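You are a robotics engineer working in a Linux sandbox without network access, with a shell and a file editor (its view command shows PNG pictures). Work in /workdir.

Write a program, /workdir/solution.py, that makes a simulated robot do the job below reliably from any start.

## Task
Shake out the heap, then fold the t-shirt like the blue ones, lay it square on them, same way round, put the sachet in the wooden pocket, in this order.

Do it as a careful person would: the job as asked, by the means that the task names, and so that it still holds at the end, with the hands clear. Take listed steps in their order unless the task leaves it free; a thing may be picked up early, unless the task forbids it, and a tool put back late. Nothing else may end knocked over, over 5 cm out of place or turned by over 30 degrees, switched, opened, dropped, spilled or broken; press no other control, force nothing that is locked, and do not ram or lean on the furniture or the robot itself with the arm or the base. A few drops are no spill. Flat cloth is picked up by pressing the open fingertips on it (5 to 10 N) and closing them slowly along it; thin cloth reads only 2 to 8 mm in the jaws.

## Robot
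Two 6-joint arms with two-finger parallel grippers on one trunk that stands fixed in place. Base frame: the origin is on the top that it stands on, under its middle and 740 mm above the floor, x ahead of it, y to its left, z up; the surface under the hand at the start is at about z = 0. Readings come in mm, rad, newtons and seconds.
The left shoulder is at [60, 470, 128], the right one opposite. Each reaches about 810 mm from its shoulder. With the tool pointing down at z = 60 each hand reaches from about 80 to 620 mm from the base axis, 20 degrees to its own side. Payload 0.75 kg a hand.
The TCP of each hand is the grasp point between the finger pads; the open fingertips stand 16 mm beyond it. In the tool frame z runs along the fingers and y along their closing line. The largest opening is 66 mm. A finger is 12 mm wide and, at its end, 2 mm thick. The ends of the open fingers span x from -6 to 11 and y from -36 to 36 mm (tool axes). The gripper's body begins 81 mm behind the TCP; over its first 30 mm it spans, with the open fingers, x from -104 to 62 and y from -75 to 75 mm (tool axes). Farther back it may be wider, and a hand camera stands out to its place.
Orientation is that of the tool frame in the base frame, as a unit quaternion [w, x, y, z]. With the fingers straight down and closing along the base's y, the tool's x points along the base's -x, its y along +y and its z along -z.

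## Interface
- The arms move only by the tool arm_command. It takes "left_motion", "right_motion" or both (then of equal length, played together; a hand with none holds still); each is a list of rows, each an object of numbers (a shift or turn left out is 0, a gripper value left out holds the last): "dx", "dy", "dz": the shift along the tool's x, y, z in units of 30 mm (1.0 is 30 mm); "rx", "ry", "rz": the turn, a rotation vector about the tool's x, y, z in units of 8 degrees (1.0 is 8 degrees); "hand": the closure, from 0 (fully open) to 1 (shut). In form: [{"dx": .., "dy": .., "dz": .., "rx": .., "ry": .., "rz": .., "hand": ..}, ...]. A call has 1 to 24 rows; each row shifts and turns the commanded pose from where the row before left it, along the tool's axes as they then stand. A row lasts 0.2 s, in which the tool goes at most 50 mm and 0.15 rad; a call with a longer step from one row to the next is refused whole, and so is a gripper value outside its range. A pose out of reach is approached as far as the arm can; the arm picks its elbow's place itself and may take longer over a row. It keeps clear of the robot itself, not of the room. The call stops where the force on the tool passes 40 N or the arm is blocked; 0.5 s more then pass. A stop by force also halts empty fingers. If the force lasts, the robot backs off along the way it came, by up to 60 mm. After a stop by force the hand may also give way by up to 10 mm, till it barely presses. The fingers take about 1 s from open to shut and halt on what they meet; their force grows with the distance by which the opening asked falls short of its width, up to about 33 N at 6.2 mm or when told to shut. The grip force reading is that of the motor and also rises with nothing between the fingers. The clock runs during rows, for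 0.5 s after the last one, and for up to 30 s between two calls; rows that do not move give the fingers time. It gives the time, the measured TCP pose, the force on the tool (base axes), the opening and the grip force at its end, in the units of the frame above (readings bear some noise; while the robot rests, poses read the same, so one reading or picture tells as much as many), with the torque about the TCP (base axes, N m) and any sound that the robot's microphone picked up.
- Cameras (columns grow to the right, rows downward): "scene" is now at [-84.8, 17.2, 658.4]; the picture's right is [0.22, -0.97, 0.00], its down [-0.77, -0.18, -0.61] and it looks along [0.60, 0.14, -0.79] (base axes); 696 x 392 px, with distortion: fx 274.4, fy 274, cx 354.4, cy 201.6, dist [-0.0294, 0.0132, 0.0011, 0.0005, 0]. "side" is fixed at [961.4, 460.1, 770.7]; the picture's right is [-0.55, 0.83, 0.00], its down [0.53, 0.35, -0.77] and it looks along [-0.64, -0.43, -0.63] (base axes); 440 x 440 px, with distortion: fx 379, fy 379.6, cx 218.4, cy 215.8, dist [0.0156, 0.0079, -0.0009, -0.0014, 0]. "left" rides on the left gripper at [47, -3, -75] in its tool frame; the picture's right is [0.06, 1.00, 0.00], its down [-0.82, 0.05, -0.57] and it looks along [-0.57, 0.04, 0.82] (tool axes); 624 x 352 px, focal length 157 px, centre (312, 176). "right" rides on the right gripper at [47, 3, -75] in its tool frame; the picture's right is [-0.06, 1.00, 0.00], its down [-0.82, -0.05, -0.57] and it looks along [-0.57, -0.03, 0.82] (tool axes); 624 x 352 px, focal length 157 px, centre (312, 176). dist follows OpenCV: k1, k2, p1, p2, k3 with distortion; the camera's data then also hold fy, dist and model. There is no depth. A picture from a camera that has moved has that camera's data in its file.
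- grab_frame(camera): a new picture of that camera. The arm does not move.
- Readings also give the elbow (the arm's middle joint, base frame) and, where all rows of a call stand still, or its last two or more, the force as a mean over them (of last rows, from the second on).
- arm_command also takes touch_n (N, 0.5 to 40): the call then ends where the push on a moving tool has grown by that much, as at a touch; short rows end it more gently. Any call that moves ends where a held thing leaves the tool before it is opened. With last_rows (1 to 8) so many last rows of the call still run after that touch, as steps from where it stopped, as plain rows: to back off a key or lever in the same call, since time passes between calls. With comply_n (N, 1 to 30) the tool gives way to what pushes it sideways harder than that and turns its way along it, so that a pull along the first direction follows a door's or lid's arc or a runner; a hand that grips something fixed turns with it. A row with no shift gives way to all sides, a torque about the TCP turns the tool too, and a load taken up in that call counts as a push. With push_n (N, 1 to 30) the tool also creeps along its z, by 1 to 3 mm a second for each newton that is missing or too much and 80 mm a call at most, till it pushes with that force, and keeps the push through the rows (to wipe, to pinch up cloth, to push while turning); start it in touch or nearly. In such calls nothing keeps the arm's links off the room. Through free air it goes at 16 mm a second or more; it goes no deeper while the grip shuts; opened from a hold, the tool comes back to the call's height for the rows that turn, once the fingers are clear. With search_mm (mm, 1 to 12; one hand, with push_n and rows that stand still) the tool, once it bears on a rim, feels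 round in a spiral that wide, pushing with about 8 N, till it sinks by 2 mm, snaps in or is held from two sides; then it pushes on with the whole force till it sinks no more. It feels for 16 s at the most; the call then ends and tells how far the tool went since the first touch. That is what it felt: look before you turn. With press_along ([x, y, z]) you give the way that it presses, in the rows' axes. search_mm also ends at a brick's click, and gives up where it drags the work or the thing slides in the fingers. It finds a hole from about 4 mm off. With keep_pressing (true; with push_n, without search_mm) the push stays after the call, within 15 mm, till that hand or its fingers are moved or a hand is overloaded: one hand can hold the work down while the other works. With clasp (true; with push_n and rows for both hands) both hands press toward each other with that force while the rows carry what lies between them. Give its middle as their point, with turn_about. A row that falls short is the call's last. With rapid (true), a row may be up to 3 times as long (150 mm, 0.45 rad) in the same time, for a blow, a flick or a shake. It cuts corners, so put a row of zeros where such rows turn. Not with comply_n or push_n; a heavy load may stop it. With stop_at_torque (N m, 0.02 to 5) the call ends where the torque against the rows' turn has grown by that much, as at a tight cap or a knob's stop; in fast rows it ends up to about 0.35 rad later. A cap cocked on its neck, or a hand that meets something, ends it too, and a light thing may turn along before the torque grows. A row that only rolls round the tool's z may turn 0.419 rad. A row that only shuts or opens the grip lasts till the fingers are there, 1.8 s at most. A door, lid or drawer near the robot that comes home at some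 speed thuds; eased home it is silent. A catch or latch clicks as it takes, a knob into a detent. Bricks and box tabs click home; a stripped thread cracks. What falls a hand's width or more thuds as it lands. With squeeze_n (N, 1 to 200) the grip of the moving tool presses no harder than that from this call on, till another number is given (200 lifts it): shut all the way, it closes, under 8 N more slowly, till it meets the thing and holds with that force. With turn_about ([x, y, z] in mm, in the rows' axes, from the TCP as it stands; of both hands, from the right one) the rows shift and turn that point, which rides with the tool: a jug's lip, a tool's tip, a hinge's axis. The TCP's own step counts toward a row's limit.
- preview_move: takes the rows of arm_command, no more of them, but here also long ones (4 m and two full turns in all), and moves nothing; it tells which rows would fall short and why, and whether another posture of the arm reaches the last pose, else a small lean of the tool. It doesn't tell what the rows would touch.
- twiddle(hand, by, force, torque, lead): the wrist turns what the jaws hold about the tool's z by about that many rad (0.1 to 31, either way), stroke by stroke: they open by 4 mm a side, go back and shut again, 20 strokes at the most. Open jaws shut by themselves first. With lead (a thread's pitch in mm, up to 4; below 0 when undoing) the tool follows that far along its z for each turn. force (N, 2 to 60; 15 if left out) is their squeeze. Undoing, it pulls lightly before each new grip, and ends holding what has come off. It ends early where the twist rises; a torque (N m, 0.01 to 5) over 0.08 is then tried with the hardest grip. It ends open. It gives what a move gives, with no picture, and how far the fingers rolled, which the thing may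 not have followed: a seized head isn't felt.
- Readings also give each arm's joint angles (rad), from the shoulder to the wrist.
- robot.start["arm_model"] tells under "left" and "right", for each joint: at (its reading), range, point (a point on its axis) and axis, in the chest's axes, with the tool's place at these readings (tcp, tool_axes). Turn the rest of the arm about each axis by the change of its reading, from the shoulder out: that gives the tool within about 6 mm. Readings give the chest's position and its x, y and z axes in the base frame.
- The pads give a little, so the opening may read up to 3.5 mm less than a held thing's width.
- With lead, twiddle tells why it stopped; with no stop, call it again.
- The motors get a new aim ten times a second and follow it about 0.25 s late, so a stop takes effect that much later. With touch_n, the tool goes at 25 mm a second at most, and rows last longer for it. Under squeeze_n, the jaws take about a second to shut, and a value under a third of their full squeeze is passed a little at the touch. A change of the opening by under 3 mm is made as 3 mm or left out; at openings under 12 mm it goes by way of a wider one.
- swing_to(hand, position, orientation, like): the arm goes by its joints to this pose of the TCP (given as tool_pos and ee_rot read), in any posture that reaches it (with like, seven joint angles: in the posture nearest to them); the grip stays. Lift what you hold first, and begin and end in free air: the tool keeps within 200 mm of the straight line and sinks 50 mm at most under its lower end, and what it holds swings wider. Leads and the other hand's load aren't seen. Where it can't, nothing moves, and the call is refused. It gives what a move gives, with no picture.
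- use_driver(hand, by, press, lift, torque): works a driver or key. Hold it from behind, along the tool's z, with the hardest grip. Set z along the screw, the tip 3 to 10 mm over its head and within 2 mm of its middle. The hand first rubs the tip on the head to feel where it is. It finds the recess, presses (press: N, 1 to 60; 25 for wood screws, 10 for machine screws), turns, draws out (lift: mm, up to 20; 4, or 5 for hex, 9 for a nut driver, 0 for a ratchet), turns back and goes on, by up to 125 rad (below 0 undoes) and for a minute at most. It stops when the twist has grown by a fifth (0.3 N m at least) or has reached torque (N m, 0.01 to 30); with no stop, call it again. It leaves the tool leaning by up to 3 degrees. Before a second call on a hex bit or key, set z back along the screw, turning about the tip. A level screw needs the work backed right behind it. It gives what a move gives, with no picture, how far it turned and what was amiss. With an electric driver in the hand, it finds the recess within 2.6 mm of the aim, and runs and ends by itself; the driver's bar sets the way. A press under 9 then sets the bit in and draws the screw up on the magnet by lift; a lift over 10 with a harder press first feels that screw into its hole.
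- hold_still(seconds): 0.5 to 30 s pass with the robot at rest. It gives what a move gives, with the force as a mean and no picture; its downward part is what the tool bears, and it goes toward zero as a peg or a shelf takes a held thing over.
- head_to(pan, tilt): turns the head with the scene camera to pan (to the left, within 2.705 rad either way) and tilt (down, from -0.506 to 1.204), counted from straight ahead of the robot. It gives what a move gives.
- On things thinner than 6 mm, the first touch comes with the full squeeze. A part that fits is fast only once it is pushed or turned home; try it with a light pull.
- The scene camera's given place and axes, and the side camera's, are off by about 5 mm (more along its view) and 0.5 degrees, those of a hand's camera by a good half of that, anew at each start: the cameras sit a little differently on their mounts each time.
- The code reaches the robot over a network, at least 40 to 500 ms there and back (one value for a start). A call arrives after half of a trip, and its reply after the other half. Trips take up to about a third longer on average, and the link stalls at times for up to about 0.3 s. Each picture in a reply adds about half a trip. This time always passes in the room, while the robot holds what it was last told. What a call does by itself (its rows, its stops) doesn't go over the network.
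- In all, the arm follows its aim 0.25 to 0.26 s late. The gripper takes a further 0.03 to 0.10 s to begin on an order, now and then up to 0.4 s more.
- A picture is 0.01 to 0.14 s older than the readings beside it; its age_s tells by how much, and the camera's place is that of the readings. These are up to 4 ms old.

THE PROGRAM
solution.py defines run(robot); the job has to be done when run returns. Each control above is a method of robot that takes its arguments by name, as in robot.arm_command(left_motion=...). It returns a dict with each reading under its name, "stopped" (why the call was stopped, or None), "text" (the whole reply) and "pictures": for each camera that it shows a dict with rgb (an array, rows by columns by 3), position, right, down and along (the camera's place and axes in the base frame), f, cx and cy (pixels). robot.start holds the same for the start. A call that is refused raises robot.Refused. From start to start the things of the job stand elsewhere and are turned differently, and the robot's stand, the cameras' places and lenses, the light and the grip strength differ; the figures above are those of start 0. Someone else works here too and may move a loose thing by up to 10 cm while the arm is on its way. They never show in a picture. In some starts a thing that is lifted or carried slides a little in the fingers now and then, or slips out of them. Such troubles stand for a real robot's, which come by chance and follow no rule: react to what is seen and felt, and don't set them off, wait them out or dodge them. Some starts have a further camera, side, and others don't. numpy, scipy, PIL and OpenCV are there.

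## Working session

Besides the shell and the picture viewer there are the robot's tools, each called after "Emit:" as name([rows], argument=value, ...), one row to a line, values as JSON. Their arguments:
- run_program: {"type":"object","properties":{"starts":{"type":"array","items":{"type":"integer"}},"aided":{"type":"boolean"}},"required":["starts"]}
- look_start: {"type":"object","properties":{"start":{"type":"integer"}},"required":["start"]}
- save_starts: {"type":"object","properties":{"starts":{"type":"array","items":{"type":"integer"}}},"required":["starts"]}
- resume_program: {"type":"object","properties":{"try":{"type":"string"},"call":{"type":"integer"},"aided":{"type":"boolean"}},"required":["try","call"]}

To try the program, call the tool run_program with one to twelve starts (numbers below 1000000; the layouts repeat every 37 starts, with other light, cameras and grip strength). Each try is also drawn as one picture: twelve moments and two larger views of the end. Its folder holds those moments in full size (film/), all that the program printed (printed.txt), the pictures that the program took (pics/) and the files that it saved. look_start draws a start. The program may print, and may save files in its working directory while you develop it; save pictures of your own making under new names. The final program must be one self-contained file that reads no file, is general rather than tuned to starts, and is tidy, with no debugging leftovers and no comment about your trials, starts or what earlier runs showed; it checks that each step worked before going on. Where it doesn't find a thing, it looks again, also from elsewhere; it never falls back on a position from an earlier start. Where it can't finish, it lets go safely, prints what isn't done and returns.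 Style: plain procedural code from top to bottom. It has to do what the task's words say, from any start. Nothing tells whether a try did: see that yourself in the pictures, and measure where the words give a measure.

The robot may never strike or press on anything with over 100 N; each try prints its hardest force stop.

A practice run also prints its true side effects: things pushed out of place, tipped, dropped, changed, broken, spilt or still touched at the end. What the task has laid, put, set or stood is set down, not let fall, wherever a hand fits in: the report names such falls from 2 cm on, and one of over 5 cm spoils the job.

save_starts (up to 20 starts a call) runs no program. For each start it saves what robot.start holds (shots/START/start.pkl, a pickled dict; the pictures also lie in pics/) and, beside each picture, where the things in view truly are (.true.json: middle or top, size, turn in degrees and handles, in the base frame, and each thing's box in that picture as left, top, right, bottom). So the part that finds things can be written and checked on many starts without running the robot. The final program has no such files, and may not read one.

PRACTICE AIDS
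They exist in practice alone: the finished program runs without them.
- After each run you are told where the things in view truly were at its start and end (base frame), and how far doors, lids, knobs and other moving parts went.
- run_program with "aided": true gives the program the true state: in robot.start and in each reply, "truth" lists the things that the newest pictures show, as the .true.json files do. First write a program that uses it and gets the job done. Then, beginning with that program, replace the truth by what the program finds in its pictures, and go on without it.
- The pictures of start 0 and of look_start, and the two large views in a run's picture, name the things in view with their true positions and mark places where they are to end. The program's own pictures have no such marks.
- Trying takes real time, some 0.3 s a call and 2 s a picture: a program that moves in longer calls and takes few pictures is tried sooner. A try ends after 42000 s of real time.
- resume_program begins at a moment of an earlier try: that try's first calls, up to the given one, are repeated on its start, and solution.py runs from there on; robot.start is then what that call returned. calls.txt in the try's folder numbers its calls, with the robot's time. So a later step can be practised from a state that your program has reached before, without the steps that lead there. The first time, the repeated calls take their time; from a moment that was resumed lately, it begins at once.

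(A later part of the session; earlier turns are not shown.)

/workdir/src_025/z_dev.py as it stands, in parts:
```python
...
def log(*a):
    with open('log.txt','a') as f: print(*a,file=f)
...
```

```bash
cd /workdir; sed -n 76,150p runs/025_start104/log.txt | cut -c1-260
```

```text
   edge right 6.0
   lag {'left': array([-0.4,  0.6,  4. ]), 'right': array([ 0.9, -0.7,  4.2])} F {'left': np.float64(2.2), 'right': np.float64(-1.1)}
[down] t=118.3
    l tip=[500.5 156.5   4.9] err=[ 1.7 -1.5  7.8] F=[-1.2, 1.3, 8.2] w=38.9 g=0.1
    r tip=[530.3   8.3  12.8] err=[ 4.3  1.  16.6] F=[1.1, -1.4, 14.6] w=39.1 g=0.1
[pinch] t=120.5
    l tip=[496.5 144.4   4.7] err=[11.8  1.6 12.5] F=[6.6, -0.7, 12.8] w=3.2 g=28.6
    r tip=[520.7  19.1  13.4] err=[14.5 -1.  19.6] F=[9.4, 2.5, 12.1] w=2.1 g=29.5
   hem [-4. -4.] drag [100.   0.] {'left': array([393.4795151 ,  66.41096502]), 'right': array([395.02504867, -78.29995519])} 78.35546010563039
   hem now [85. 13.]
[landed] t=129.0
    l tip=[146.4 128.1  20.1] err=[ 2.7 -1.2  6.1] F=[0.4, -0.3, 2.4] w=3.2 g=28.5
    r tip=[167.1 -12.8  23.3] err=[3.2 2.9 9.3] F=[0.9, 2.9, 2.5] w=2.0 g=28.9
== 133.0 packet [238. 249.] [ 24. 276.]
   work place (np.float64(205.0044591791499), array([320., 380., -35.]))
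== 133.0 board [554.  434.8 -55.7] goal [320. 380. -35.]
       []
   board [554.  434.8 -55.7] by hand [555.5 433.3 -54.2]
[wall] t=142.2
    l tip=[502.8 400.4  13.7] err=[-0.2  0.4  3.1] F=[0.9, 0.5, 6.9] w=5.7 g=29.0
   at [319.86688907 376.8756356  -33.99464529] goal [320. 380. -35.]
== 149.9 board [319.5 378.1 -34.2] goal [320. 380. -35.]
       []
   match left [8. 0.] miss 0.02
   edge left -2.0
   match right [ 6. 16.] miss 0.042
   edge right -3.0
   lag {'left': array([4.6, 2.2, 5.7]), 'right': array([15.9, -5.7,  8.4])} F {'left': np.float64(2.1), 'right': np.float64(1.1)}
[down] t=157.3
    l tip=[353.8 126.9  13.1] err=[ 8.8  0.7 13.3] F=[-1.5, 8.6, 9.9] w=40.7 g=0.0
    r tip=[375.4  44.8  17. ] err=[20.4 -7.7 18. ] F=[5.5, -14.6, 11.6] w=40.2 g=1.7
[pinch] t=159.5
    l tip=[339.8 123.6   8.7] err=[12.3  0.4 11.8] F=[4.3, 5.8, 12.4] w=3.2 g=28.8
    r tip=[364.6  44.4  18.1] err=[30.1 -4.6 21.9] F=[11.3, -4.8, 13.7] w=5.0 g=29.3
   MISSED ['left']
   match left [-2.  0.] miss 0.038
   edge left -2.0
   lag {'left': array([12.4, -9.8, 22.7])} F {'left': np.float64(19.7)}
   STOPPED 164.4 stopped in row 4 (left hand): the force on the tool passed its limit at 40 N (the readings are from after the stop) (hand on the other arm); the commanded pose is now the measured one []
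[down] t=164.4
    l tip=[350.3 108.6  44.1] err=[0. 0. 0.] F=[-0.8, -2.1, 5.0] w=39.2 g=0.1
[down] t=165.3
    l tip=[351.3 108.   45. ] err=[ 1.  -0.6  7. ] F=[0.0, 1.2, 2.9] w=39.2 g=0.0
[down] t=166.2
    l tip=[354.2 105.7  44.2] err=[ 3.9 -3.  14.3] F=[-0.5, 2.2, 7.8] w=39.2 g=0.1
[pinch] t=168.4
    l tip=[344.3 102.5  42.2] err=[11.2 -3.2 15.3] F=[9.2, -2.7, 13.0] w=0.0 g=22.3
   MISSED ['left']
   match left [-2.  4.] miss 0.048
   edge left -2.0
   lag {'left': array([ 8.9, -8.6, 21.4])} F {'left': np.float64(18.2)}
[down] t=173.1
    l tip=[348.3 115.9  40.9] err=[ 17.1 -22.   42.6] F=[11.5, -12.8, 35.6] w=50.3 g=0.0
   STOPPED 174.6 stopped in row 5 (left hand): the force on the tool passed its limit at 40 N (the readings are from after the stop) (hand on the other arm); the commanded pose is now the measured one []
[pinch] t=175.8
    l tip=[343.  115.8  43.2] err=[-0.5  0.5  1.1] F=[-4.7, 2.0, -0.5] w=0.0 g=22.2
   MISSED ['left']
   MISHAP RuntimeError: the fingers get no hold of the t-shirt
[mishap] t=175.8
    l tip=[343.  115.8  43.2] err=[-0.5  0.5  1.1] F=[-4.7, 2.0, -0.5] w=0.0 g=22.2
    r tip=[342.6  55.9  19.8] err=[ 8.1  6.9 23.6] F=[-0.5, 0.5, 3.5] w=4.3 g=28.9
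== 179.7 board [319.4 378.  -34.2] goal [553.9 434.9 -55.7]
       []
   board [319.4 378.  -34.2] by hand [319.4 379.5 -32.7]
[wall] t=187.0
    l tip=[284.9 330.1  12.4] err=[ 6.5 -1.5  3.8] F=[0.9, -0.7, 5.4] w=5.7 g=29.2
   at [550.46881626 435.81896061 -56.15615979] goal [553.94723684 434.94787787 -55.70061484]
== 194.8 board [550.1 436.8 -56.2] goal [553.9 434.9 -55.7]
       []
== 194.8 shake out None hem 11.1 area 47580.0 print True
   place [135.  45.] room 26
   lag {'left': array([ 5. , -0.3,  6.7]), 'right': array([10.7, -2.6, 11.2])} F {'left': np.float64(2.7), 'right': np.float64(0.8)}
[down] t=202.1
    l tip=[344.6 169.5  10.4] err=[ 8.6 -1.9 12.4] F=[-0.4, 1.8, 9.7] w=35.6 g=0.1
    r tip=[166.5  -4.6  14. ] err=[14.8  4.3 18.3] F=[1.7, 0.8, 4.3] w=36.4 g=0.3
```

```bash
cd /workdir/dev; cat fin3.py; cat dry7.py; python3 fin3.py 025_start100 025_start101 025_start103 025_start105 025_start108 025_start111
```

```text
"""fin3.py runs..: packet before the lift, shirt on the pile from above, and the last side crop"""
import sys,glob,re; sys.path.insert(0,'/workdir/dev'); sys.path.insert(0,'/workdir')
from tv import load
import numpy as np, cv2, os, solution as m
m.log=lambda *a:None
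H=int(os.environ.get('H',310))
def view(c,fr,z,n=155):
    S=2*n/H; uu,vv=np.meshgrid(n-S*np.arange(H),n-S*np.arange(H),indexing='ij')
    im=cv2.remap(c['rgb'],m.project(c,m.on_level(m.place(np.stack([uu,vv],-1),fr),z)),None,cv2.INTER_CUBIC)[:,:,::-1].copy()
    for v in(-94,94): im[::5,int((n+v)/S)]=(255,0,0)
    for u in(-114,114): im[int((n+u)/S),::5]=(255,0,0)
    return im
def crop(c,p,r=200):
    px=m.project(c,np.array([p],float))[0]; s=r*c['f']/np.linalg.norm(p-c['position'])
    M=np.float32([[H/2/s,0,H/2-px[0]*H/2/s],[0,H/2/s,H/2-px[1]*H/2/s]])
    return cv2.warpAffine(c['rgb'][:,:,::-1].copy(),M,(H,H),flags=cv2.INTER_CUBIC)
def timed(r,cam):
    import json
    T=[l.split() for l in open(r+'/calls.txt')]; g=[float(t[1]) for t in T if len(t)>3 and t[3]=='grab_frame']
    fs=sorted(glob.glob(r+'/pics/*.png')); return fs
if __name__=='__main__':
  rows=[]
  for r in sys.argv[1:]:
    L=open(r+'/log.txt').read(); g=re.findall(r'hang pile \[([^\]]*)\]',L); s=re.findall(r'frame \[([^\]]*)\] grips',L)
    if not g: continue
    pile=np.array(g[-1].split(),float); fr=np.array(s[-1].split(),float)
    fs=sorted(glob.glob(r+'/pics/*_scene.png'))[1:]; cams=[load(f) for f in fs]; m.S['table']=m.find_table(cams[0])
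    on=[i for i,c in enumerate(cams) if m.sample(m.colours(c,62)['yellow'],m.place(np.array([[-30,50],[-30,-50],[30,55.]]),pile)).min()>.5 and i>6]
    k=on[0]; n=[i for i in on if i<k+8 and all(j in on for j in range(k,i+1))]
    last=k+int(os.environ.get('K',2))+len(g)-1
    row=[view(cams[k-1],fr,20),view(cams[last],pile,62)]
    sd=[f for f in sorted(glob.glob(r+'/pics/*_side.png')) if '000_' not in f]
    row.append(crop(load(sd[-1]),np.array([*pile[:2],45]),170) if sd else crop(cams[last],np.array([*pile[:2],45]),190))
    cv2.putText(row[0],r.split('start')[-1],(4,20),0,0.7,(0,0,255),2); rows+=row
  n=int(os.environ.get('N',6))
  while len(rows)%n: rows.append(rows[0]*0)
  cv2.imwrite('/workdir/view/m.png',np.vstack([np.hstack(rows[i:i+n]) for i in range(0,len(rows),n)]))
"""dry run of solution.py (dev build) in a painted world; checks reach, rows, clearances"""
import sys,glob,os,traceback; sys.path.insert(0,'/workdir/dev')
from fake import *
from tv import load
import cv2
from multiprocessing import Pool
FLAT=[(0,158),(248,158),(245,195),(330,230),(385,135),(425,55),(412,0)]
def one(n):
    out=[]; spec=importlib.util.spec_from_file_location('sol','/workdir/solution.py'); m=importlib.util.module_from_spec(spec); spec.loader.exec_module(m)
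    f=Fake(n); f.st['text']=''; vec=m.vec; T={t['name']:t for t in f.start['truth']}
    for h in m.HANDS: f.st[h+'_grip_force']=30; f.st[h+'_force']=[0,0,11]
    keys=os.environ.get('K','reach,STOP,MISHAP,Trace,not found,MISSED,AGAIN').split(',')
    def lg(*a):
        s=' '.join(map(str,a))
        if any(k in s for k in keys): out.append(s)
    m.log=lg; m.peek=lambda *a:None
    real=f.start['pictures']['scene']; table=m.find_table(real); b=T['linen board']
    pk=T.get('wooden pocket'); a=(pk['yaw']-90) if pk else b['yaw']-90; a=(a+90)%180-90
    W=dict(board=vec(*(np.array(b['centre'][:2])-129*m.along(a)),a),shirt=np.array(T['yellow t-shirt']['corners'])[:,:2],z=4,sachet=vec(*T['sachet']['centre'][:2],T['sachet']['yaw']),front=False)
    table=cv2.fillConvexPoly(np.zeros(table.shape,np.uint8),cv2.convexHull(m.cells(np.vstack([m.GRID[table],[[-50,400],[-50,-380]]])).astype(np.int32)),1)>0
    m.S['table']=table; hs=m.find_shirt(real)
    if hs is not None and hs.sum()*4>24000: W['shirt']=m.outline(hs,8.)
    def sym(half,x): return m.place(np.array(half+[(u,-v) for u,v in half[::-1]],float),x)
    def render(cam,hide=False):
        H,Wd=cam['rgb'].shape[:2]; v,u=np.indices((H,Wd)); d=((u-cam['cx'])/cam['f'])[...,None]*cam['right']+((v-cam['cy'])/cam['f'])[...,None]*cam['down']+cam['along']
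        img=np.full((H,Wd,3),(40,30,25),np.uint8)
        def paint(mask,z,col):
            t=(z-cam['position'][2])/np.minimum(d[...,2],-1e-3); c=m.cells(cam['position']+d*t[...,None]).astype(np.float32)
            img[(cv2.remap(mask.astype(np.uint8),c,None,cv2.INTER_NEAREST)>0)&(t>0)]=col
        poly=lambda P:cv2.fillPoly(np.zeros(table.shape,np.uint8),[(m.cells(P)*16).round().astype(np.int32)],1,shift=4)
        paint(table,0,(170,170,168)); paint(poly(sym([(-41,115),(299,115)],W['board'])),4,(215,165,115))
        pile=vec(*m.place((177,-2),W['board']),W['board'][2])
        for z in(10,26,42): paint(poly(sym([(-112,48),(-88,90),(100,89),(110,78)],pile)),z,(120,160,215))
        if not hide:
            P=sym([(-112,48),(-88,95),(110,95)],pile) if W['z']>50 else W['shirt']; paint(poly(P),W['z'],(225,205,80))
            if W['front']: paint(m.around(m.place((280,0),W['x']),17),4,(230,110,80))
        paint(poly(sym([(-32,21),(32,21)],W['sachet'])),11,(130,100,170)); cam['rgb']=img; return cam
    def grab(camera):
        f.t+=0.2
        if camera=='scene':
            pan,tilt=m.S['view']; al=vec(np.cos(pan)*np.cos(tilt),np.sin(pan)*np.cos(tilt),-np.sin(tilt)); ri=vec(np.sin(pan),-np.cos(pan),0)
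            if W.get('sliding'): W['board']=m.S['board']
            cam=dict(rgb=real['rgb'],position=np.array(real['position']),along=al,right=ri,down=np.cross(al,ri),f=274.,cx=354.,cy=201.); return {'pictures':{camera:render(cam,m.holds('left') and m.holds('right') and W.get('step') not in('fold_shoulders','lay_on_pile','lead_fold'))}}
        p,R=m.measured(camera); s=m.SIDE[camera]
        cam=dict(rgb=np.zeros((352,624,3)),position=p+R@vec(47,-3*s,-91),right=R@vec(.06*s,1,0),down=R@vec(-.82,.05*s,-.57),along=R@vec(-.57,.04*s,.82),f=157.,cx=312.,cy=176.)
        return {'pictures':{camera:render(cam,m.holds(camera) and m.S['squeeze']!=9)}}
    f.grab_frame=grab; times=[]
    def after(name,fn,before=None):
        g=getattr(m,name)
        def w(*a,**k):
            if before: before(*a)
            W['step']=name; r=g(*a,**k); fn(*a); times.append(f'{name}:{f.t:.0f}'); return r
        setattr(m,name,w)
    cp=m.choose_place
    def choose(*a): W['at']=cp(*a); return W['at']
    m.choose_place=choose
    after('spread_heap',lambda *a:W.update(shirt=sym([(0,158),(248,158),(310,215),(315,0)],vec(W['at'][0]+320,W['at'][1],180))))
    after('draw_nearer',lambda *a:W.update(shirt=W['shirt']+(-80,-80)))
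    flip=[bool(os.environ.get('FLIP'))]
    def laid(*a): W['x']=vec(*W['at'],0); W.update(shirt=sym(FLAT,W['x']),front=flip[0]); flip[0]=False
    after('lay_from_hem',laid)
    after('lay_crosswise',lambda *a:W.update(front=False,shirt=sym([(0,158),(248,158),(260,0)],vec(350,58,-90))))
    after('fold_edges',lambda *a:W.update(shirt=sym([(0,94),(100,94)]+FLAT[1:] if a[3]==16 else [(0,94),(400,94),(425,55),(412,0)],W['x'])))
    after('fold_shoulders',lambda *a:W.update(shirt=sym([(0,55),(25,94),(240,94)],vec(W["x"][0]+np.clip(200-W["x"][0],0,93)-62,W['x'][1],0))))
    after('slide_board',lambda *a:W.update(sliding=False),lambda *a:W.update(sliding=True))
    after('pinch_fold',lambda *a:None); after('lead_fold',lambda *a:W.update(z=64) if a[1]>0 else None); after('lay_on_pile',lambda *a:None)
    after('take_sachet',lambda *a:None); after('hand_across',lambda *a:W.update(sachet=vec(265,15,0))); after('put_in_pocket',lambda *a:W.update(sachet=W['board']+(0,0,90)))
    pts=np.array([[x,y,z] for x in(26,46,66) for y in(-22,0,22) for z in(-97,-68)]+[[s*20,t*75,-81] for s in(-1,1) for t in(-1,1)]+[[x,s*25,-81] for s in(-1,1) for x in(-104,-70)]+[[0,0,16],[0,0,-30]],float)
    cmd=f.arm_command; worst={}
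    def ac(left_motion=None,right_motion=None,**o):
        for i in range(len(left_motion or right_motion)):
            r=cmd(left_motion and left_motion[i:i+1],right_motion and right_motion[i:i+1],**o); f.t-=0.7; B={}
            def rec(k,d):
                if d<worst.get(k,(1e9,))[0]: worst[k]=(round(float(d)),W.get('step'),round(f.t))
            for h in m.HANDS:
                q=r[h+'_ee_rot']; R=Rot.from_quat([*q[1:],q[0]]).as_matrix(); B[h]=P=np.array(r[h+'_tool_pos'])+pts@R.T
                Q=np.c_[np.abs(m.to_frame(P,W['board'])-(177,0))-m.PILE/2,P[:,2]-max(50,W['z']+14 if W.get('step')!='lead_fold' else 0)]
                if not(W.get('step')=='lead_fold' and P[-2,1]>60): rec('pile',(np.linalg.norm(np.maximum(Q,0),axis=1)+np.minimum(Q.max(1),0)).min() if not W.get('sliding') else 99)
                rec('table',P[:-2,2].min()); j=m.joints(h,P[-2],R)
                if j is None or j[1]>1.21 or j[2]<0.66 or j[2]>2.95 or abs(j[3])>2.9 or j[4]>2.18 or abs(j[5])>3.05: rec('joint '+h+str(None if j is None else np.round(j,1)) if 0 else 'joint '+h,-1); worst.setdefault('q',None if j is None else np.round(j,2).tolist())
                wr=P[-2]-216*R[:,2]; L=np.linspace(m.SHOULDER[h],wr,30); rec('pole',min(np.linalg.norm(L[:,:2],axis=1).min(),np.linalg.norm(P[:,:2],axis=1).min()))
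                if m.S['squeeze']==9 and r[h+'_gripper_width']<=5: f.st[h+'_gripper_width']=r[h+'_gripper_width']=42
            rec('hands',np.linalg.norm(B['left'][:,None]-B['right'],axis=-1).min())
        f.t+=0.7; return r
    f.arm_command=ac; m.CAP=999; m.print=lambda *a:out.append('PRINT '+str(a))
    m.run(f)
    return f"== {n} t={f.t:.0f} {' '.join(times) if os.environ.get('T') else times[-1:]} {worst}\n"+''.join('    '+l[:1500 if 'Trace' in l else 200]+'\n' for l in out[:int(os.environ.get('N',6))])
if __name__=='__main__':
    ns=list(map(int,sys.argv[1:])) or range(37)
    with Pool(min(len(ns),os.cpu_count())) as p:
        for s in p.imap(one,ns): print(s,end='')Traceback (most recent call last):
  File "/workdir/dev/fin3.py", line 24, in <module>
    L=open(r+'/log.txt').read(); g=re.findall(r'hang pile \[([^\]]*)\]',L); s=re.findall(r'frame \[([^\]]*)\] grips',L)
      ~~~~^^^^^^^^^^^^^^
FileNotFoundError: [Errno 2] No such file or directory: '025_start100/log.txt'
```

```bash
cd /workdir/runs; python3 ../dev/fin3.py 025_start100 025_start101 025_start103 025_start105 025_start106 025_start107 025_start108 025_start111; for s in 100 101 103 105 106 107 108 110 111; do echo == $s; grep -E "strip|half|sides cuff|on pile" 025_start$s/log.txt | sed 's/np.float64//g' | cut -c1-300; done
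```

```text
== 100
== 92.8 sides cuff {'left': array([263., 219.]), 'right': array([275., 211.])}
== 126.9 sides cuff {'left': array([273.,  89.]), 'right': array([278.,  81.])}
== 126.9 strip [ 124.1 -101.3   -2. ] ((-13.664214438705246), (423.90338589381037)) [(20, 84, 84), (60, 86, 87), (100, 87, 88), (140, 86, 88), (180, 88, 87), (220, 89, 87), (260, 86, 84), (300, 86, 84), (340, 83, 85), (380, 77, 83)]
   half [124.  90.] frame [ 253.5 -102.    -2.5] grips {'left': array([92., 48.]), 'right': array([ 89., -48.])}
== 203.6 on pile: near far left left right right [24.  9. 16. -4. -3. -5.]
== 101
== 78.2 sides cuff {'left': array([265., 213.]), 'right': array([282., 220.])}
== 102.0 sides cuff {'left': array([263.,  87.]), 'right': array([284.,  96.])}
== 102.0 strip [134.  -54.9  -0.8] ((-10.996595291910868), (423.29085216077544)) [(20, 87, 93), (60, 90, 93), (100, 94, 94), (140, 95, 93), (180, 93, 93), (220, 92, 92), (260, 92, 90), (300, 91, 91), (340, 89, 91), (380, 88, 90)]
   half [123. 101.] frame [ 2.47e+02 -5.67e+01  2.00e-01] grips {'left': array([92., 48.]), 'right': array([ 92., -48.])}
== 166.1 on pile: near far left left right right [20.  5. 11.  6. 24.  4.]
== 103
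== 88.7 sides cuff {'left': array([265., 226.]), 'right': array([276., 221.])}
== 117.9 sides cuff {'left': array([261.,  84.]), 'right': array([271.,  94.])}
== 117.9 strip [124.5 -42.7  -4.9] ((-9.95950826584032), (431.48852060015844)) [(20, 91, 90), (60, 93, 93), (100, 94, 93), (140, 93, 93), (180, 92, 92), (220, 90, 91), (260, 89, 90), (300, 89, 88), (340, 86, 87), (380, 86, 83)]
   half [125.  99.] frame [253.7 -52.5  -5. ] grips {'left': array([92., 48.]), 'right': array([ 92., -48.])}
== 186.8 on pile: near far left left right right [26.  5. 19.  2. 19.  2.]
== 105
== 76.2 sides cuff {'left': array([268., 221.]), 'right': array([282., 225.])}
== 100.6 sides cuff {'left': array([303., 105.]), 'right': array([284.,  77.])}
== 100.6 strip [127.6 -58.2   3. ] ((-9.571477473573463), (437.78080514541534)) [(20, 81, 85), (60, 83, 87), (100, 87, 89), (140, 89, 89), (180, 91, 88), (220, 92, 90), (260, 91, 90), (300, 91, 90), (340, 89, 94), (380, 89, 92)]
   half [126.  98.] frame [255.6 -50.7   4.1] grips {'left': array([95., 48.]), 'right': array([ 95., -48.])}
== 157.5 on pile: near far left left right right [22.  9. 13.  2. 10.  5.]
== 106
== 72.3 sides cuff {'left': array([268., 213.]), 'right': array([273., 223.])}
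== 97.2 sides cuff {'left': array([284.,  94.]), 'right': array([312.,  86.])}
== 97.2 strip [138.4 -58.2   0.6] ((-8.66923921132171), (418.2000089375756)) [(20, 86, 86), (60, 88, 89), (100, 89, 89), (140, 89, 88), (180, 90, 92), (220, 90, 90), (260, 91, 87), (300, 91, 89), (340, 89, 91), (380, 92, 92)]
   half [116.  96.] frame [258.8 -58.3   4.2] grips {'left': array([84., 48.]), 'right': array([ 82., -48.])}
== 154.1 on pile: near far left left right right [14.  2. 11. -3. 10.  2.]
== 107
== 89.2 sides cuff {'left': array([266., 220.]), 'right': array([311., 191.])}
== 116.2 sides cuff {'left': array([250.,  84.]), 'right': array([242., 103.])}
== 116.2 strip [119.4 -31.8  -5.9] ((-12.387752267873338), (433.6578122381827)) [(20, 90, 84), (60, 92, 87), (100, 94, 92), (140, 92, 95), (180, 90, 96), (220, 91, 96), (260, 91, 94), (300, 89, 88), (340, 88, 84), (380, 84, 80)]
   half [123.  97.] frame [253.5 -42.4  -7.2] grips {'left': array([91., 48.]), 'right': array([ 91., -48.])}
== 174.2 on pile: near far left left right right [19.  9. 20. 12. 25. -1.]
== 108
== 88.1 sides cuff {'left': array([265., 221.]), 'right': array([283., 216.])}
== 115.7 sides cuff {'left': array([292., 101.]), 'right': array([247.,  92.])}
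== 115.7 strip [128.4 -71.5   0.9] ((-10.788584936520449), (432.37115550164697)) [(20, 93, 90), (60, 95, 93), (100, 96, 96), (140, 95, 99), (180, 97, 99), (220, 97, 98), (260, 96, 95), (300, 95, 95), (340, 96, 94), (380, 90, 92)]
   half [125. 104.] frame [258.9 -81.6   0.4] grips {'left': array([87., 48.]), 'right': array([ 92., -48.])}
== 194.1 on pile: near far left left right right [22.  4. 16. 12. 18.  2.]
== 110
== 77.5 sides cuff {'left': array([268., 221.]), 'right': array([280., 227.])}
== 103.8 sides cuff {'left': array([284.,  98.]), 'right': array([236.,  90.])}
== 103.8 strip [135.2 -59.3   2.5] ((-6.732740929027028), (433.5521482330745)) [(20, 86, 84), (60, 89, 88), (100, 91, 93), (140, 93, 95), (180, 93, 94), (220, 94, 94), (260, 94, 92), (300, 92, 92), (340, 92, 92), (380, 87, 91)]
   half [124.  99.] frame [254.  -55.8   2.7] grips {'left': array([91., 48.]), 'right': array([ 89., -48.])}
== 161.6 on pile: near far left left right right [22.  1. 16.  9. 19. -0.]
== 111
== 79.2 sides cuff {'left': array([269., 221.]), 'right': array([278., 170.])}
== 105.0 sides cuff {'left': array([295.,  94.]), 'right': array([233., 106.])}
== 105.0 strip [138.3 -55.2  -3. ] ((-7.95945694359742), (424.4931523256894)) [(20, 91, 92), (60, 95, 92), (100, 97, 94), (140, 97, 98), (180, 97, 103), (220, 95, 104), (260, 96, 101), (300, 96, 95), (340, 97, 89), (380, 97, 87)]
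   half [124. 108.] frame [239.3 -71.1  -5.9] grips {'left': array([94., 48.]), 'right': array([ 91., -48.])}
== 168.3 on pile: near far left left right right [24.  9. 17. 16. 33.  6.]
```

View /workdir/view/m.png

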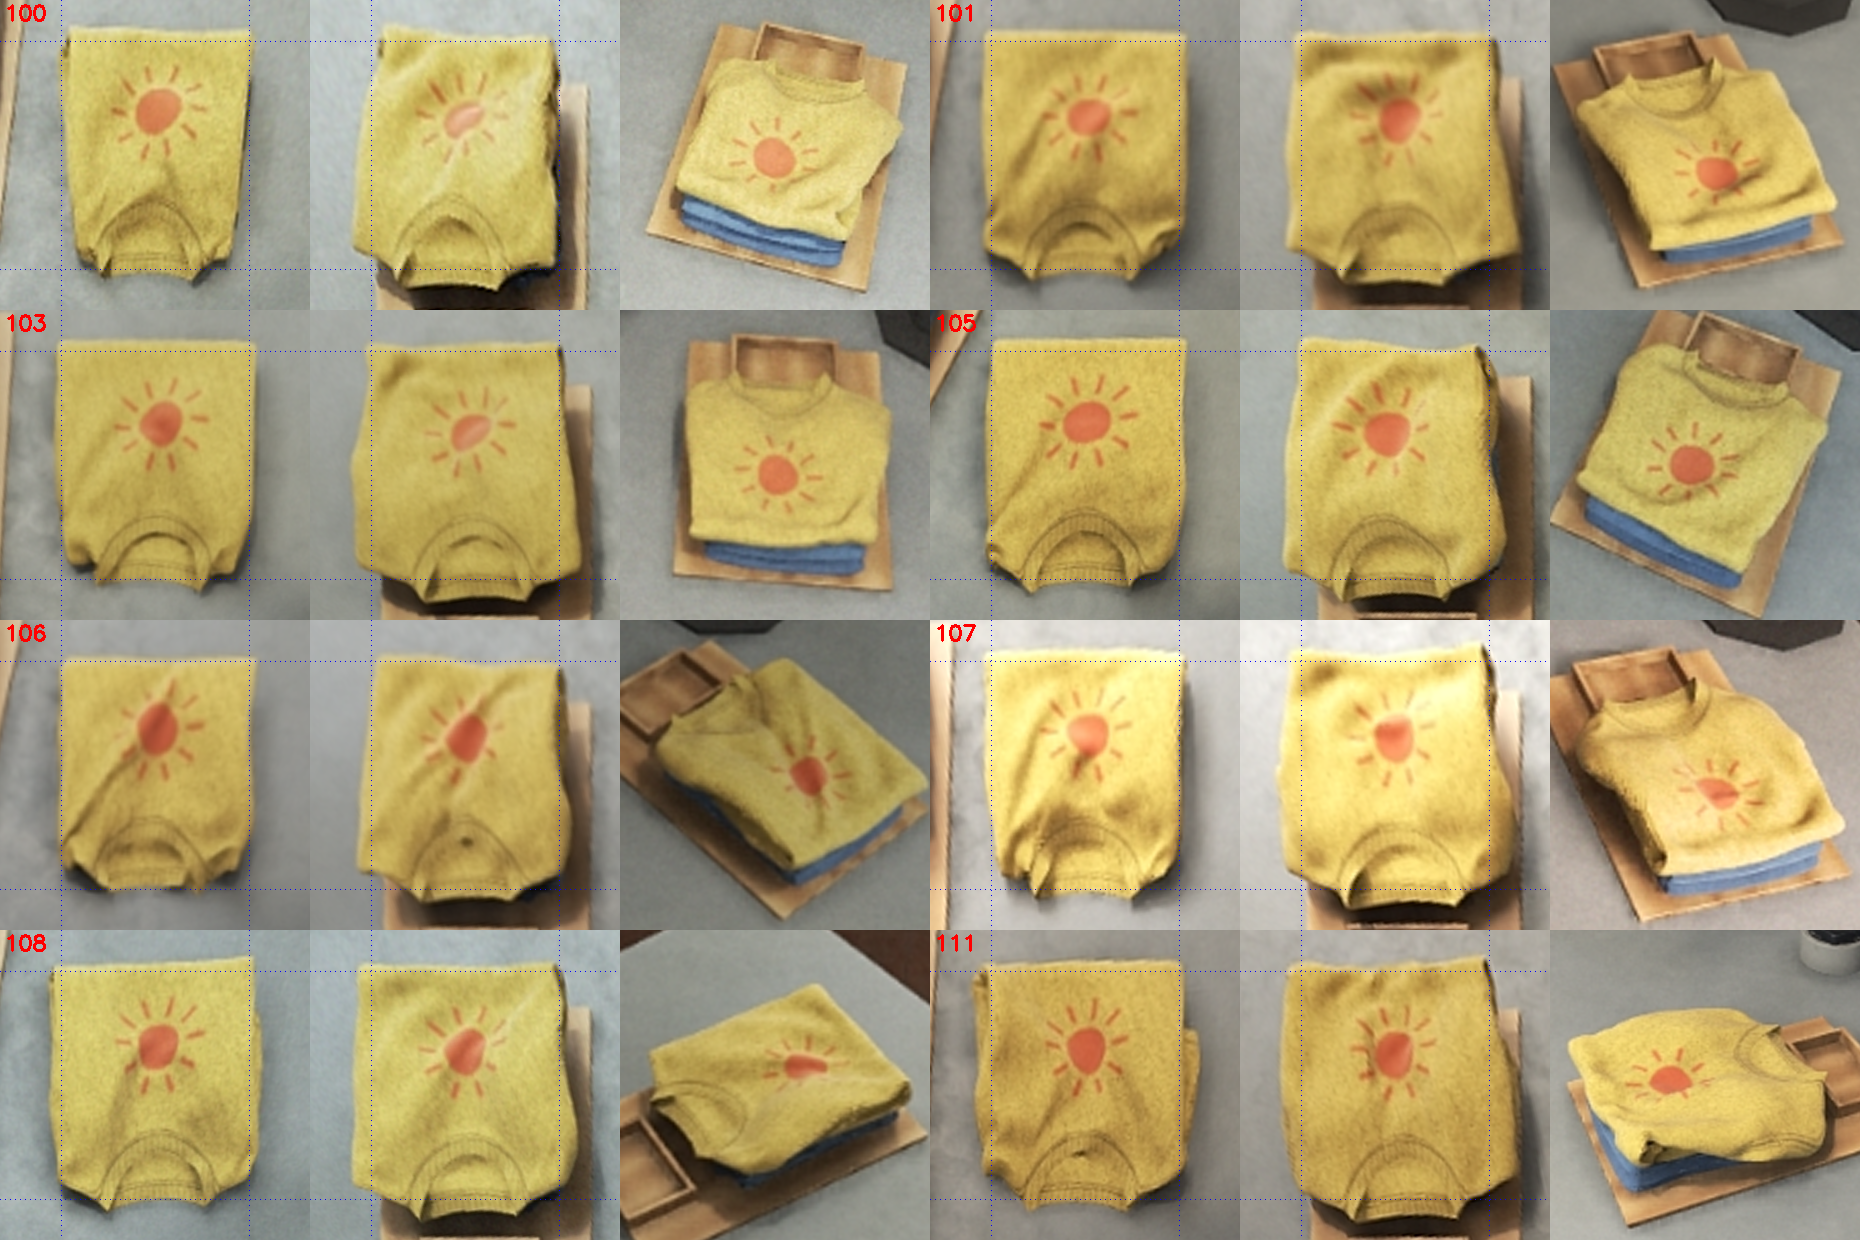

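```bash
cd /workdir/runs; cat > ../dev/wstat.py <<'E'
import re,sys,glob,collections,numpy as np
D=collections.defaultdict(list)
for r in sys.argv[1:]:
    try: L=open(r+'/log.txt').read().splitlines()
    except: continue
    stage='?'; last={}
    for i,l in enumerate(L):
        if l.startswith('=='):
            if 'shake out' in l: stage='heap'
            elif 'sides waist' in l: stage='waist'
            elif 'sides cuff' in l: stage='cuff'
            elif 'strip' in l: stage='shoulder'
            elif 'board' in l: stage='fold'
        if 'match' in l and stage=='heap': stage='hem'
        if l.startswith('[pinch]'):
            for k in (1,2):
                m=re.match(r'\s+([lr]) tip.*w=([\d.]+) g=([\d.]+)',L[i+k]) if i+k<len(L) else None
                if m: D[stage].append([float(m[2]),False,r,m[1],float(m[3])]); last[m[1]]=D[stage][-1]
        if 'MISHAP' in l and ('lost' in l or 'left the tool' in l):
            for k in (2,3):
                m=re.match(r'\s+([lr]) tip.*w=([\d.]+)',L[i+k])
                if m and float(m[2])<0.35 and m[1] in last: last[m[1]][1]=True
for s,v in D.items():
    w=np.array([x[0] for x in v]); print(s,len(w),'hist',dict(zip([0,.4,1.2,1.5,1.8,2.0,2.3,2.6,3,3.5,4,5],np.histogram(w,[0,.4,1.2,1.5,1.8,2.0,2.3,2.6,3,3.5,4,5,99])[0].tolist())))
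    print('    lost',[(x[0],x[2][:3]+':'+x[2].split('start')[1],x[3]) for x in v if x[1]])
E
python3 ../dev/wstat.py 018_* 020_* 021_* 023_* 025_*; ls -d 0* | cut -c1-3 | uniq -c | tail -9
```

```text
heap 124 hist {0: 9, 0.4: 0, 1.2: 0, 1.5: 6, 1.8: 3, 2.0: 26, 2.3: 15, 2.6: 18, 3: 33, 3.5: 0, 4: 4, 5: 10}
    lost [(1.7, '025:102', 'l')]
hem 137 hist {0: 17, 0.4: 2, 1.2: 6, 1.5: 6, 1.8: 17, 2.0: 44, 2.3: 26, 2.6: 10, 3: 5, 3.5: 4, 4: 0, 5: 0}
    lost [(0.6, '025:104', 'l'), (1.4, '025:109', 'r')]
waist 100 hist {0: 2, 0.4: 0, 1.2: 1, 1.5: 9, 1.8: 15, 2.0: 55, 2.3: 16, 2.6: 1, 3: 1, 3.5: 0, 4: 0, 5: 0}
    lost [(1.6, '018:28', 'l'), (1.9, '018:64', 'r')]
cuff 98 hist {0: 2, 0.4: 0, 1.2: 2, 1.5: 12, 1.8: 16, 2.0: 34, 2.3: 17, 2.6: 7, 3: 6, 3.5: 2, 4: 0, 5: 0}
    lost []
shoulder 103 hist {0: 7, 0.4: 1, 1.2: 0, 1.5: 5, 1.8: 2, 2.0: 14, 2.3: 13, 2.6: 32, 3: 25, 3.5: 3, 4: 1, 5: 0}
    lost [(1.6, '021:31', 'l')]
fold 122 hist {0: 6, 0.4: 1, 1.2: 0, 1.5: 3, 1.8: 4, 2.0: 7, 2.3: 2, 2.6: 11, 3: 12, 3.5: 10, 4: 17, 5: 49}
    lost []
? 4 hist {0: 2, 0.4: 0, 1.2: 0, 1.5: 0, 1.8: 0, 2.0: 0, 2.3: 1, 2.6: 0, 3: 0, 3.5: 0, 4: 1, 5: 0}
    lost []
      1 017
     12 018
      1 019
     12 020
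     12 021
      1 022
      1 023
      1 024
     12 025
```

```bash
cd /workdir/runs; cat >> ../dev/wstat.py <<'E'
R=collections.defaultdict(lambda:collections.defaultdict(list))
for s,v in D.items():
    for x in v: R[x[2]][s].append(f"{x[0]}{x[3]}{'!' if x[1] else ''}")
for r in R: print(r[:3],r.split('start')[1],' | '.join(s[:3]+' '+' '.join(v) for s,v in R[r].items()))
E
python3 ../dev/wstat.py 020_* 021_* 025_* | tail -37 | cut -c1-230
```

```text
    lost []
020 0 hea 2.4l 2.2r | hem 2.0l 0.0r 0.0r 0.0r 2.2l 1.8r | wai 2.0l 2.0r | cuf 2.0l 0.0r 1.8r | sho 2.6l 2.4r | fol 3.7l 1.8r
020 10 hea 0.0l 2.3r 1.6l | hem 2.3l 2.0r | wai 0.0l 2.0r 1.6l | cuf 1.6l 2.0r | sho 0.0l 3.1r 2.7l
020 11 hea 3.4l 0.0r 2.4r | hem 2.0l 1.7r | wai 2.0l 0.0r 1.7r | cuf 2.0l 1.4r | sho 2.0l 2.0r | fol 1.7l 1.0r
020 12 hea 2.2l 0.0r 5.9r | hem 0.0l 2.2r 0.0l 0.0l 2.3l 2.3r | wai 1.9l 2.3r | cuf 0.0l 3.4r 1.8l | sho 0.0l 2.9r
020 14 hea 5.6l 2.2r | hem 3.5l 2.1r | wai 2.4l 2.2r | cuf 2.1l 2.2r | sho 0.0l 2.6r 3.0l | fol 2.9l 3.4r
020 16 hea 6.0l 1.8r | hem 2.4l 1.6r | wai 2.2l 2.0r | cuf 1.8l 2.4r | sho 0.4l 2.8r 2.4l
020 19 hea 3.0l 3.2r | hem 2.3l 2.3r | wai 1.8l 2.1r | cuf 2.1l 2.3r | sho 2.5l 2.3r | fol 1.8l 2.5r
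020 2 hea 2.0l 2.2r | hem 2.2l 1.4r | wai 2.0l 2.2r | cuf 2.2l 2.5r | sho 0.0l 2.8r 2.5l | fol 1.7l 2.0r
020 22 hea 3.3l 2.6r | hem 2.6l 1.8r | wai 2.2l 2.2r | cuf 3.1l 2.4r | sho 2.6l 2.6r | fol 1.8l 2.2r 2.2l 2.9r 2.9l 2.9r
020 23 hea 3.4l 0.0r 2.6r | hem 3.4l 1.8r | wai 1.9l 2.1r | cuf 2.6l 1.3r | sho 0.0l 2.1r 2.7l
020 7 hea 1.7l 2.0r 0.0l 3.4r | hem 2.0l 1.7r | wai 2.0l 2.0r | cuf 2.0l 2.0r | sho 0.0l 2.7r 3.1l | fol 2.0l 1.7r
020 8 hea 3.4l 2.2r | hem 2.2l 2.2r | wai 1.9l 2.2r | cuf 1.9l 1.6r | sho 3.3l 1.9r | fol 0.0l 3.6r 1.9l 0.0l 2.7r 2.2l
021 1 hea 2.3l 2.1r | hem 2.8l 2.1r | wai 2.3l 2.3r | cuf 1.8l 1.6r | sho 3.9l 3.2r | fol 3.5l 5.5r 3.7l 6.0r 4.1l 7.8r 3.5l 6.2r
021 13 hea 3.2l 2.5r | hem 2.5l 1.8r | wai 2.2l 2.0r | cuf 2.5l 1.8r | sho 2.8l 2.8r | fol 6.0l 3.2r 4.0l 3.5r 4.2l 3.2r 3.5l 4.5r
021 15 hea 5.4l 2.2r 4.8l 5.8r 4.8l 2.9r | hem 2.9l 1.3r 2.6l 1.9r | wai 2.2l 1.6r | cuf 1.9l 2.2r | sho 2.6l 2.6r | fol 4.5l 6.7r
021 17 hea 3.1l 0.0r 2.5r | hem 2.3l 0.0r 1.8r | wai 2.2l 2.2r | cuf 2.2l 2.0r | sho 2.7l 2.5r | fol 6.5l 4.7r
021 24 hea 3.1l 2.5r | hem 2.2l 1.9r | wai 1.9l 2.2r | cuf 2.2l 3.1r | sho 3.4l 3.1r | fol 2.8l 4.3r 5.9l
021 29 hea 3.0l 2.0r | hem 3.0l 2.0r | wai 2.3l 2.0r | cuf 1.7l 1.7r | sho 3.0l 3.3r | fol 3.3l 5.9r 0.0l 5.0r 3.3l 3.3l 4.0r 3.6l 3.3r
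021 3 hea 3.1l 2.2r | hem 2.6l 2.2r | wai 2.5l 2.3r | cuf 2.2l 3.1r | sho 2.9l 2.8r | fol 6.7l 4.0r
021 31 hea 2.2l 2.8r | hem 2.5l 2.2r | wai 1.9l 2.2r | cuf 1.6l 1.9r | sho 1.6l! 2.8r 0.0l 2.5r 3.1l | fol 6.2l 5.3r
021 4 hea 3.0l 2.3r 3.4l 3.4r | hem 2.7l 2.3r 1.9l 2.3r | wai 2.3l 1.5r | cuf 2.3l 2.7r | sho 3.0l 2.7r | fol 3.4l 6.5r
021 5 hea 3.0l 2.2r | hem 2.5l 2.1r | wai 2.3l 2.0r | cuf 2.1l 2.1r | sho 2.3l 2.6r | fol 5.1l 5.6r
021 6 hea 2.1l 2.1r | hem 2.1l 1.2r | wai 2.1l 1.5r | cuf 2.1l 2.7r | sho 2.4l 2.4r | fol 4.5l 5.7r
021 9 hea 6.1l 2.3r | hem 2.3l 1.5r | wai 1.9l 1.9r | cuf 2.3l 1.9r | sho 2.7l 1.5r | fol 4.2l 6.5r
025 100 hea 2.9l 3.4r | hem 2.3l 2.1r | wai 1.7l 2.5r | cuf 1.9l 2.3r | sho 2.9l 3.0r | fol 6.8l 6.7r
025 101 hea 3.2l 2.3r | hem 2.3l 1.7r | wai 2.0l 1.7r | cuf 1.7l 2.0r | sho 2.9l 2.3r | fol 6.4l 7.0r
025 102 hea 4.4l 1.7l! 3.0r 2.1l 3.0r 1.5l 2.9r 0.0l 6.1r 0.0l 1.5l | hem 3.6l 2.1r 2.9l 2.5r 0.0l 3.4r 0.0l 0.0l 3.8l 0.0r 1.9r 0.0l 0.0r 0.0l 2.1r 0.0l
025 103 hea 2.2l 3.0r | hem 2.2l 1.9r | wai 1.9l 2.2r | cuf 1.9l 2.2r | sho 3.0l 2.6r | fol 6.3l 6.7r
025 104 hea 2.8l 3.1r 2.1l 2.2r | hem 2.2l 2.1r 0.6l! 3.4r 2.0l 2.9r | wai 2.2l 2.1r | cuf 2.0l 2.5r | sho 3.2l 2.1r | fol 3.2l 5.0r 0.0l 0.0l
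025 105 hea 2.9l 2.2r | hem 2.1l 1.9r | wai 1.9l 2.2r | cuf 2.1l 2.2r | sho 2.7l 3.4r | fol 6.1l 5.8r
025 106 hea 3.1l 2.7r | hem 2.4l 2.0r | wai 2.0l 2.4r | cuf 2.0l 3.1r | sho 2.0l 3.1r | fol 6.5l 6.5r
025 107 hea 2.9l 1.8r | hem 2.3l 0.0r 1.3r | wai 2.3l 1.8r | cuf 2.1l 2.3r | sho 3.1l 3.1r | fol 6.5l 6.8r
025 108 hea 2.4l 2.4r | hem 2.4l 1.4r | wai 2.0l 2.0r | cuf 1.7l 2.4r | sho 2.7l 2.7r | fol 6.1l 6.1r
025 109 hea 2.8l 2.2r 3.4l 3.1r | hem 2.2l 1.4r! 3.6l 1.1r 2.5l 2.5r 2.2l 2.8r 2.2l 2.0r | wai 2.2l 2.2r | cuf 1.7l 2.0r | sho 3.1l 2.2r
025 110 hea 2.7l 2.3r | hem 2.3l 1.7r | wai 2.1l 2.1r | cuf 1.9l 2.1r | sho 2.9l 2.9r | fol 6.3l 5.2r
025 111 hea 2.7l 3.1r | hem 2.0l 2.4r | wai 2.0l 2.0r | cuf 1.7l 3.1r | sho 2.0l 2.4r | fol 4.1l 5.4r
```

```bash
cd /workdir/runs; cat ../dev/tops.py; for s in 102 109; do grep -E "shake out|MISHAP|MISSED|hem span|frame " 025_start$s/log.txt | cut -c1-140; echo; done; python3 ../dev/tops.py 025_start109; cp ../view/m.png ../view/a.png; python3 ../dev/tops.py 025_start102
```

```text
"""tops.py run..: top views of the first scene pictures, with found hem and ends"""
import sys,glob,re; sys.path.insert(0,'/workdir/dev'); sys.path.insert(0,'/workdir')
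from tv import load
import numpy as np, cv2, os, solution as m
m.log=lambda *a:None
ims=[]; n=int(os.environ.get('N',5)); H=370
for r in sys.argv[1:]:
    fs=sorted(glob.glob(r+'/pics/*_scene.png'))[1:]; cams=[load(f) for f in fs]; m.S['table']=m.find_table(cams[0])
    for f,c in list(zip(fs,cams))[int(os.environ.get('A',2)):int(os.environ.get('B',12))]:
        S=700/H; xx,yy=np.meshgrid(720-S*np.arange(H),330-S*np.arange(H),indexing='ij')
        im=cv2.remap(c['rgb'],m.project(c,m.on_level(np.stack([xx,yy],-1),4)),None,cv2.INTER_CUBIC)[:,:,::-1].copy()
        px=lambda p:(int((330-p[1])/S),int((720-p[0])/S))
        sh=m.find_shirt(c); t=''
        if sh is not None:
            mis,hem=m.find_hem(sh); t=f'{mis:.1f} {sh.sum()*4//1000}'
            if hem is not None: cv2.line(im,px(hem[0]),px(hem[1]),(255,0,0),1)
            for e in m.far_ends(c,sh): cv2.circle(im,px(e),4,(0,0,255),1)
        cv2.putText(im,r.split('start')[-1]+':'+os.path.basename(f)[:3]+' '+t,(4,20),0,0.6,(0,0,255),2); ims.append(im)
while len(ims)%n: ims.append(ims[0]*0)
cv2.imwrite('/workdir/view/m.png',np.vstack([np.hstack(ims[i:i+n]) for i in range(0,len(ims),n)]))
== 3.0 shake out None hem 10.4 area 31712.0 print False
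   MISHAP RuntimeError: a place is out of reach
== 12.9 shake out None hem 18.6 area 30732.0 print False
== 33.3 shake out None hem 11.3 area 37612.0 print False
   MISHAP RuntimeError: stopped in row 8 (left hand): the held thing left the tool; the commanded pose is now the measured one
== 56.3 shake out mishaps hem 9.4 area 42756.0 print False
== 82.5 shake out spread hem 6.6 area 81720.0 print False
   hem span 147 of 157
== 113.3 shake out hem hem 5.0 area 100936.0 print True
   hem span 157 of 157
== 138.1 shake out hem hem 5.4 area 121536.0 print True
   MISSED ['left']
   MISSED ['left']
   MISSED ['left']
   MISHAP RuntimeError: the fingers get no hold of the t-shirt
== 167.7 shake out hem hem 7.1 area 123144.0 print True
   MISHAP RuntimeError: the t-shirt does not come to lie flat
== 170.0 shake out None hem 7.1 area 123128.0 print True
== 193.2 shake out spread hem 8.0 area 78580.0 print True
   MISSED ['right']
   hem span 152 of 168
   frame [254.7 161.5 -71.3] width 301 cover 0.999
== 225.4 shake out hem hem 4.1 area 136388.0 print False
   MISSED ['left', 'right']
   MISSED ['left']
   MISSED ['left']
   MISHAP RuntimeError: the fingers get no hold of the t-shirt
== 250.2 shake out hem hem 7.9 area 135972.0 print False
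   MISSED ['left']
   MISSED ['left']
    shirt, frame = shake_out()

== 3.1 shake out None hem 12.8 area 31620.0 print False
   frame [ 485.6  -36.3 -177.2] width 324 cover 0.756
== 31.2 shake out spread hem 1.7 area 106472.0 print False
   hem span 140 of 153
   MISHAP RuntimeError: stopped in row 4 (right hand): the held thing left the tool; the commanded pose is now the measured one
== 53.4 shake out spread hem 8.5 area 45116.0 print False
   hem span 149 of 170
   frame [145.1  15.5 -31. ] width 298 cover 0.789
== 78.2 shake out hem hem 4.0 area 107028.0 print False
   hem span 162 of 167
== 105.3 shake out hem hem 7.1 area 108628.0 print False
== 134.2 shake out spread hem 5.6 area 78692.0 print False
   hem span 161 of 165
   frame [487.6 -41.7 178. ] width 313 cover 0.742
== 161.5 shake out hem hem 1.7 area 101092.0 print False
   hem span 143 of 154
   frame [ 1.35e+02 -3.34e+01 -1.00e-01] width 321 cover 1.0
== 189.0 shake out hem hem 2.4 area 149484.0 print False
```

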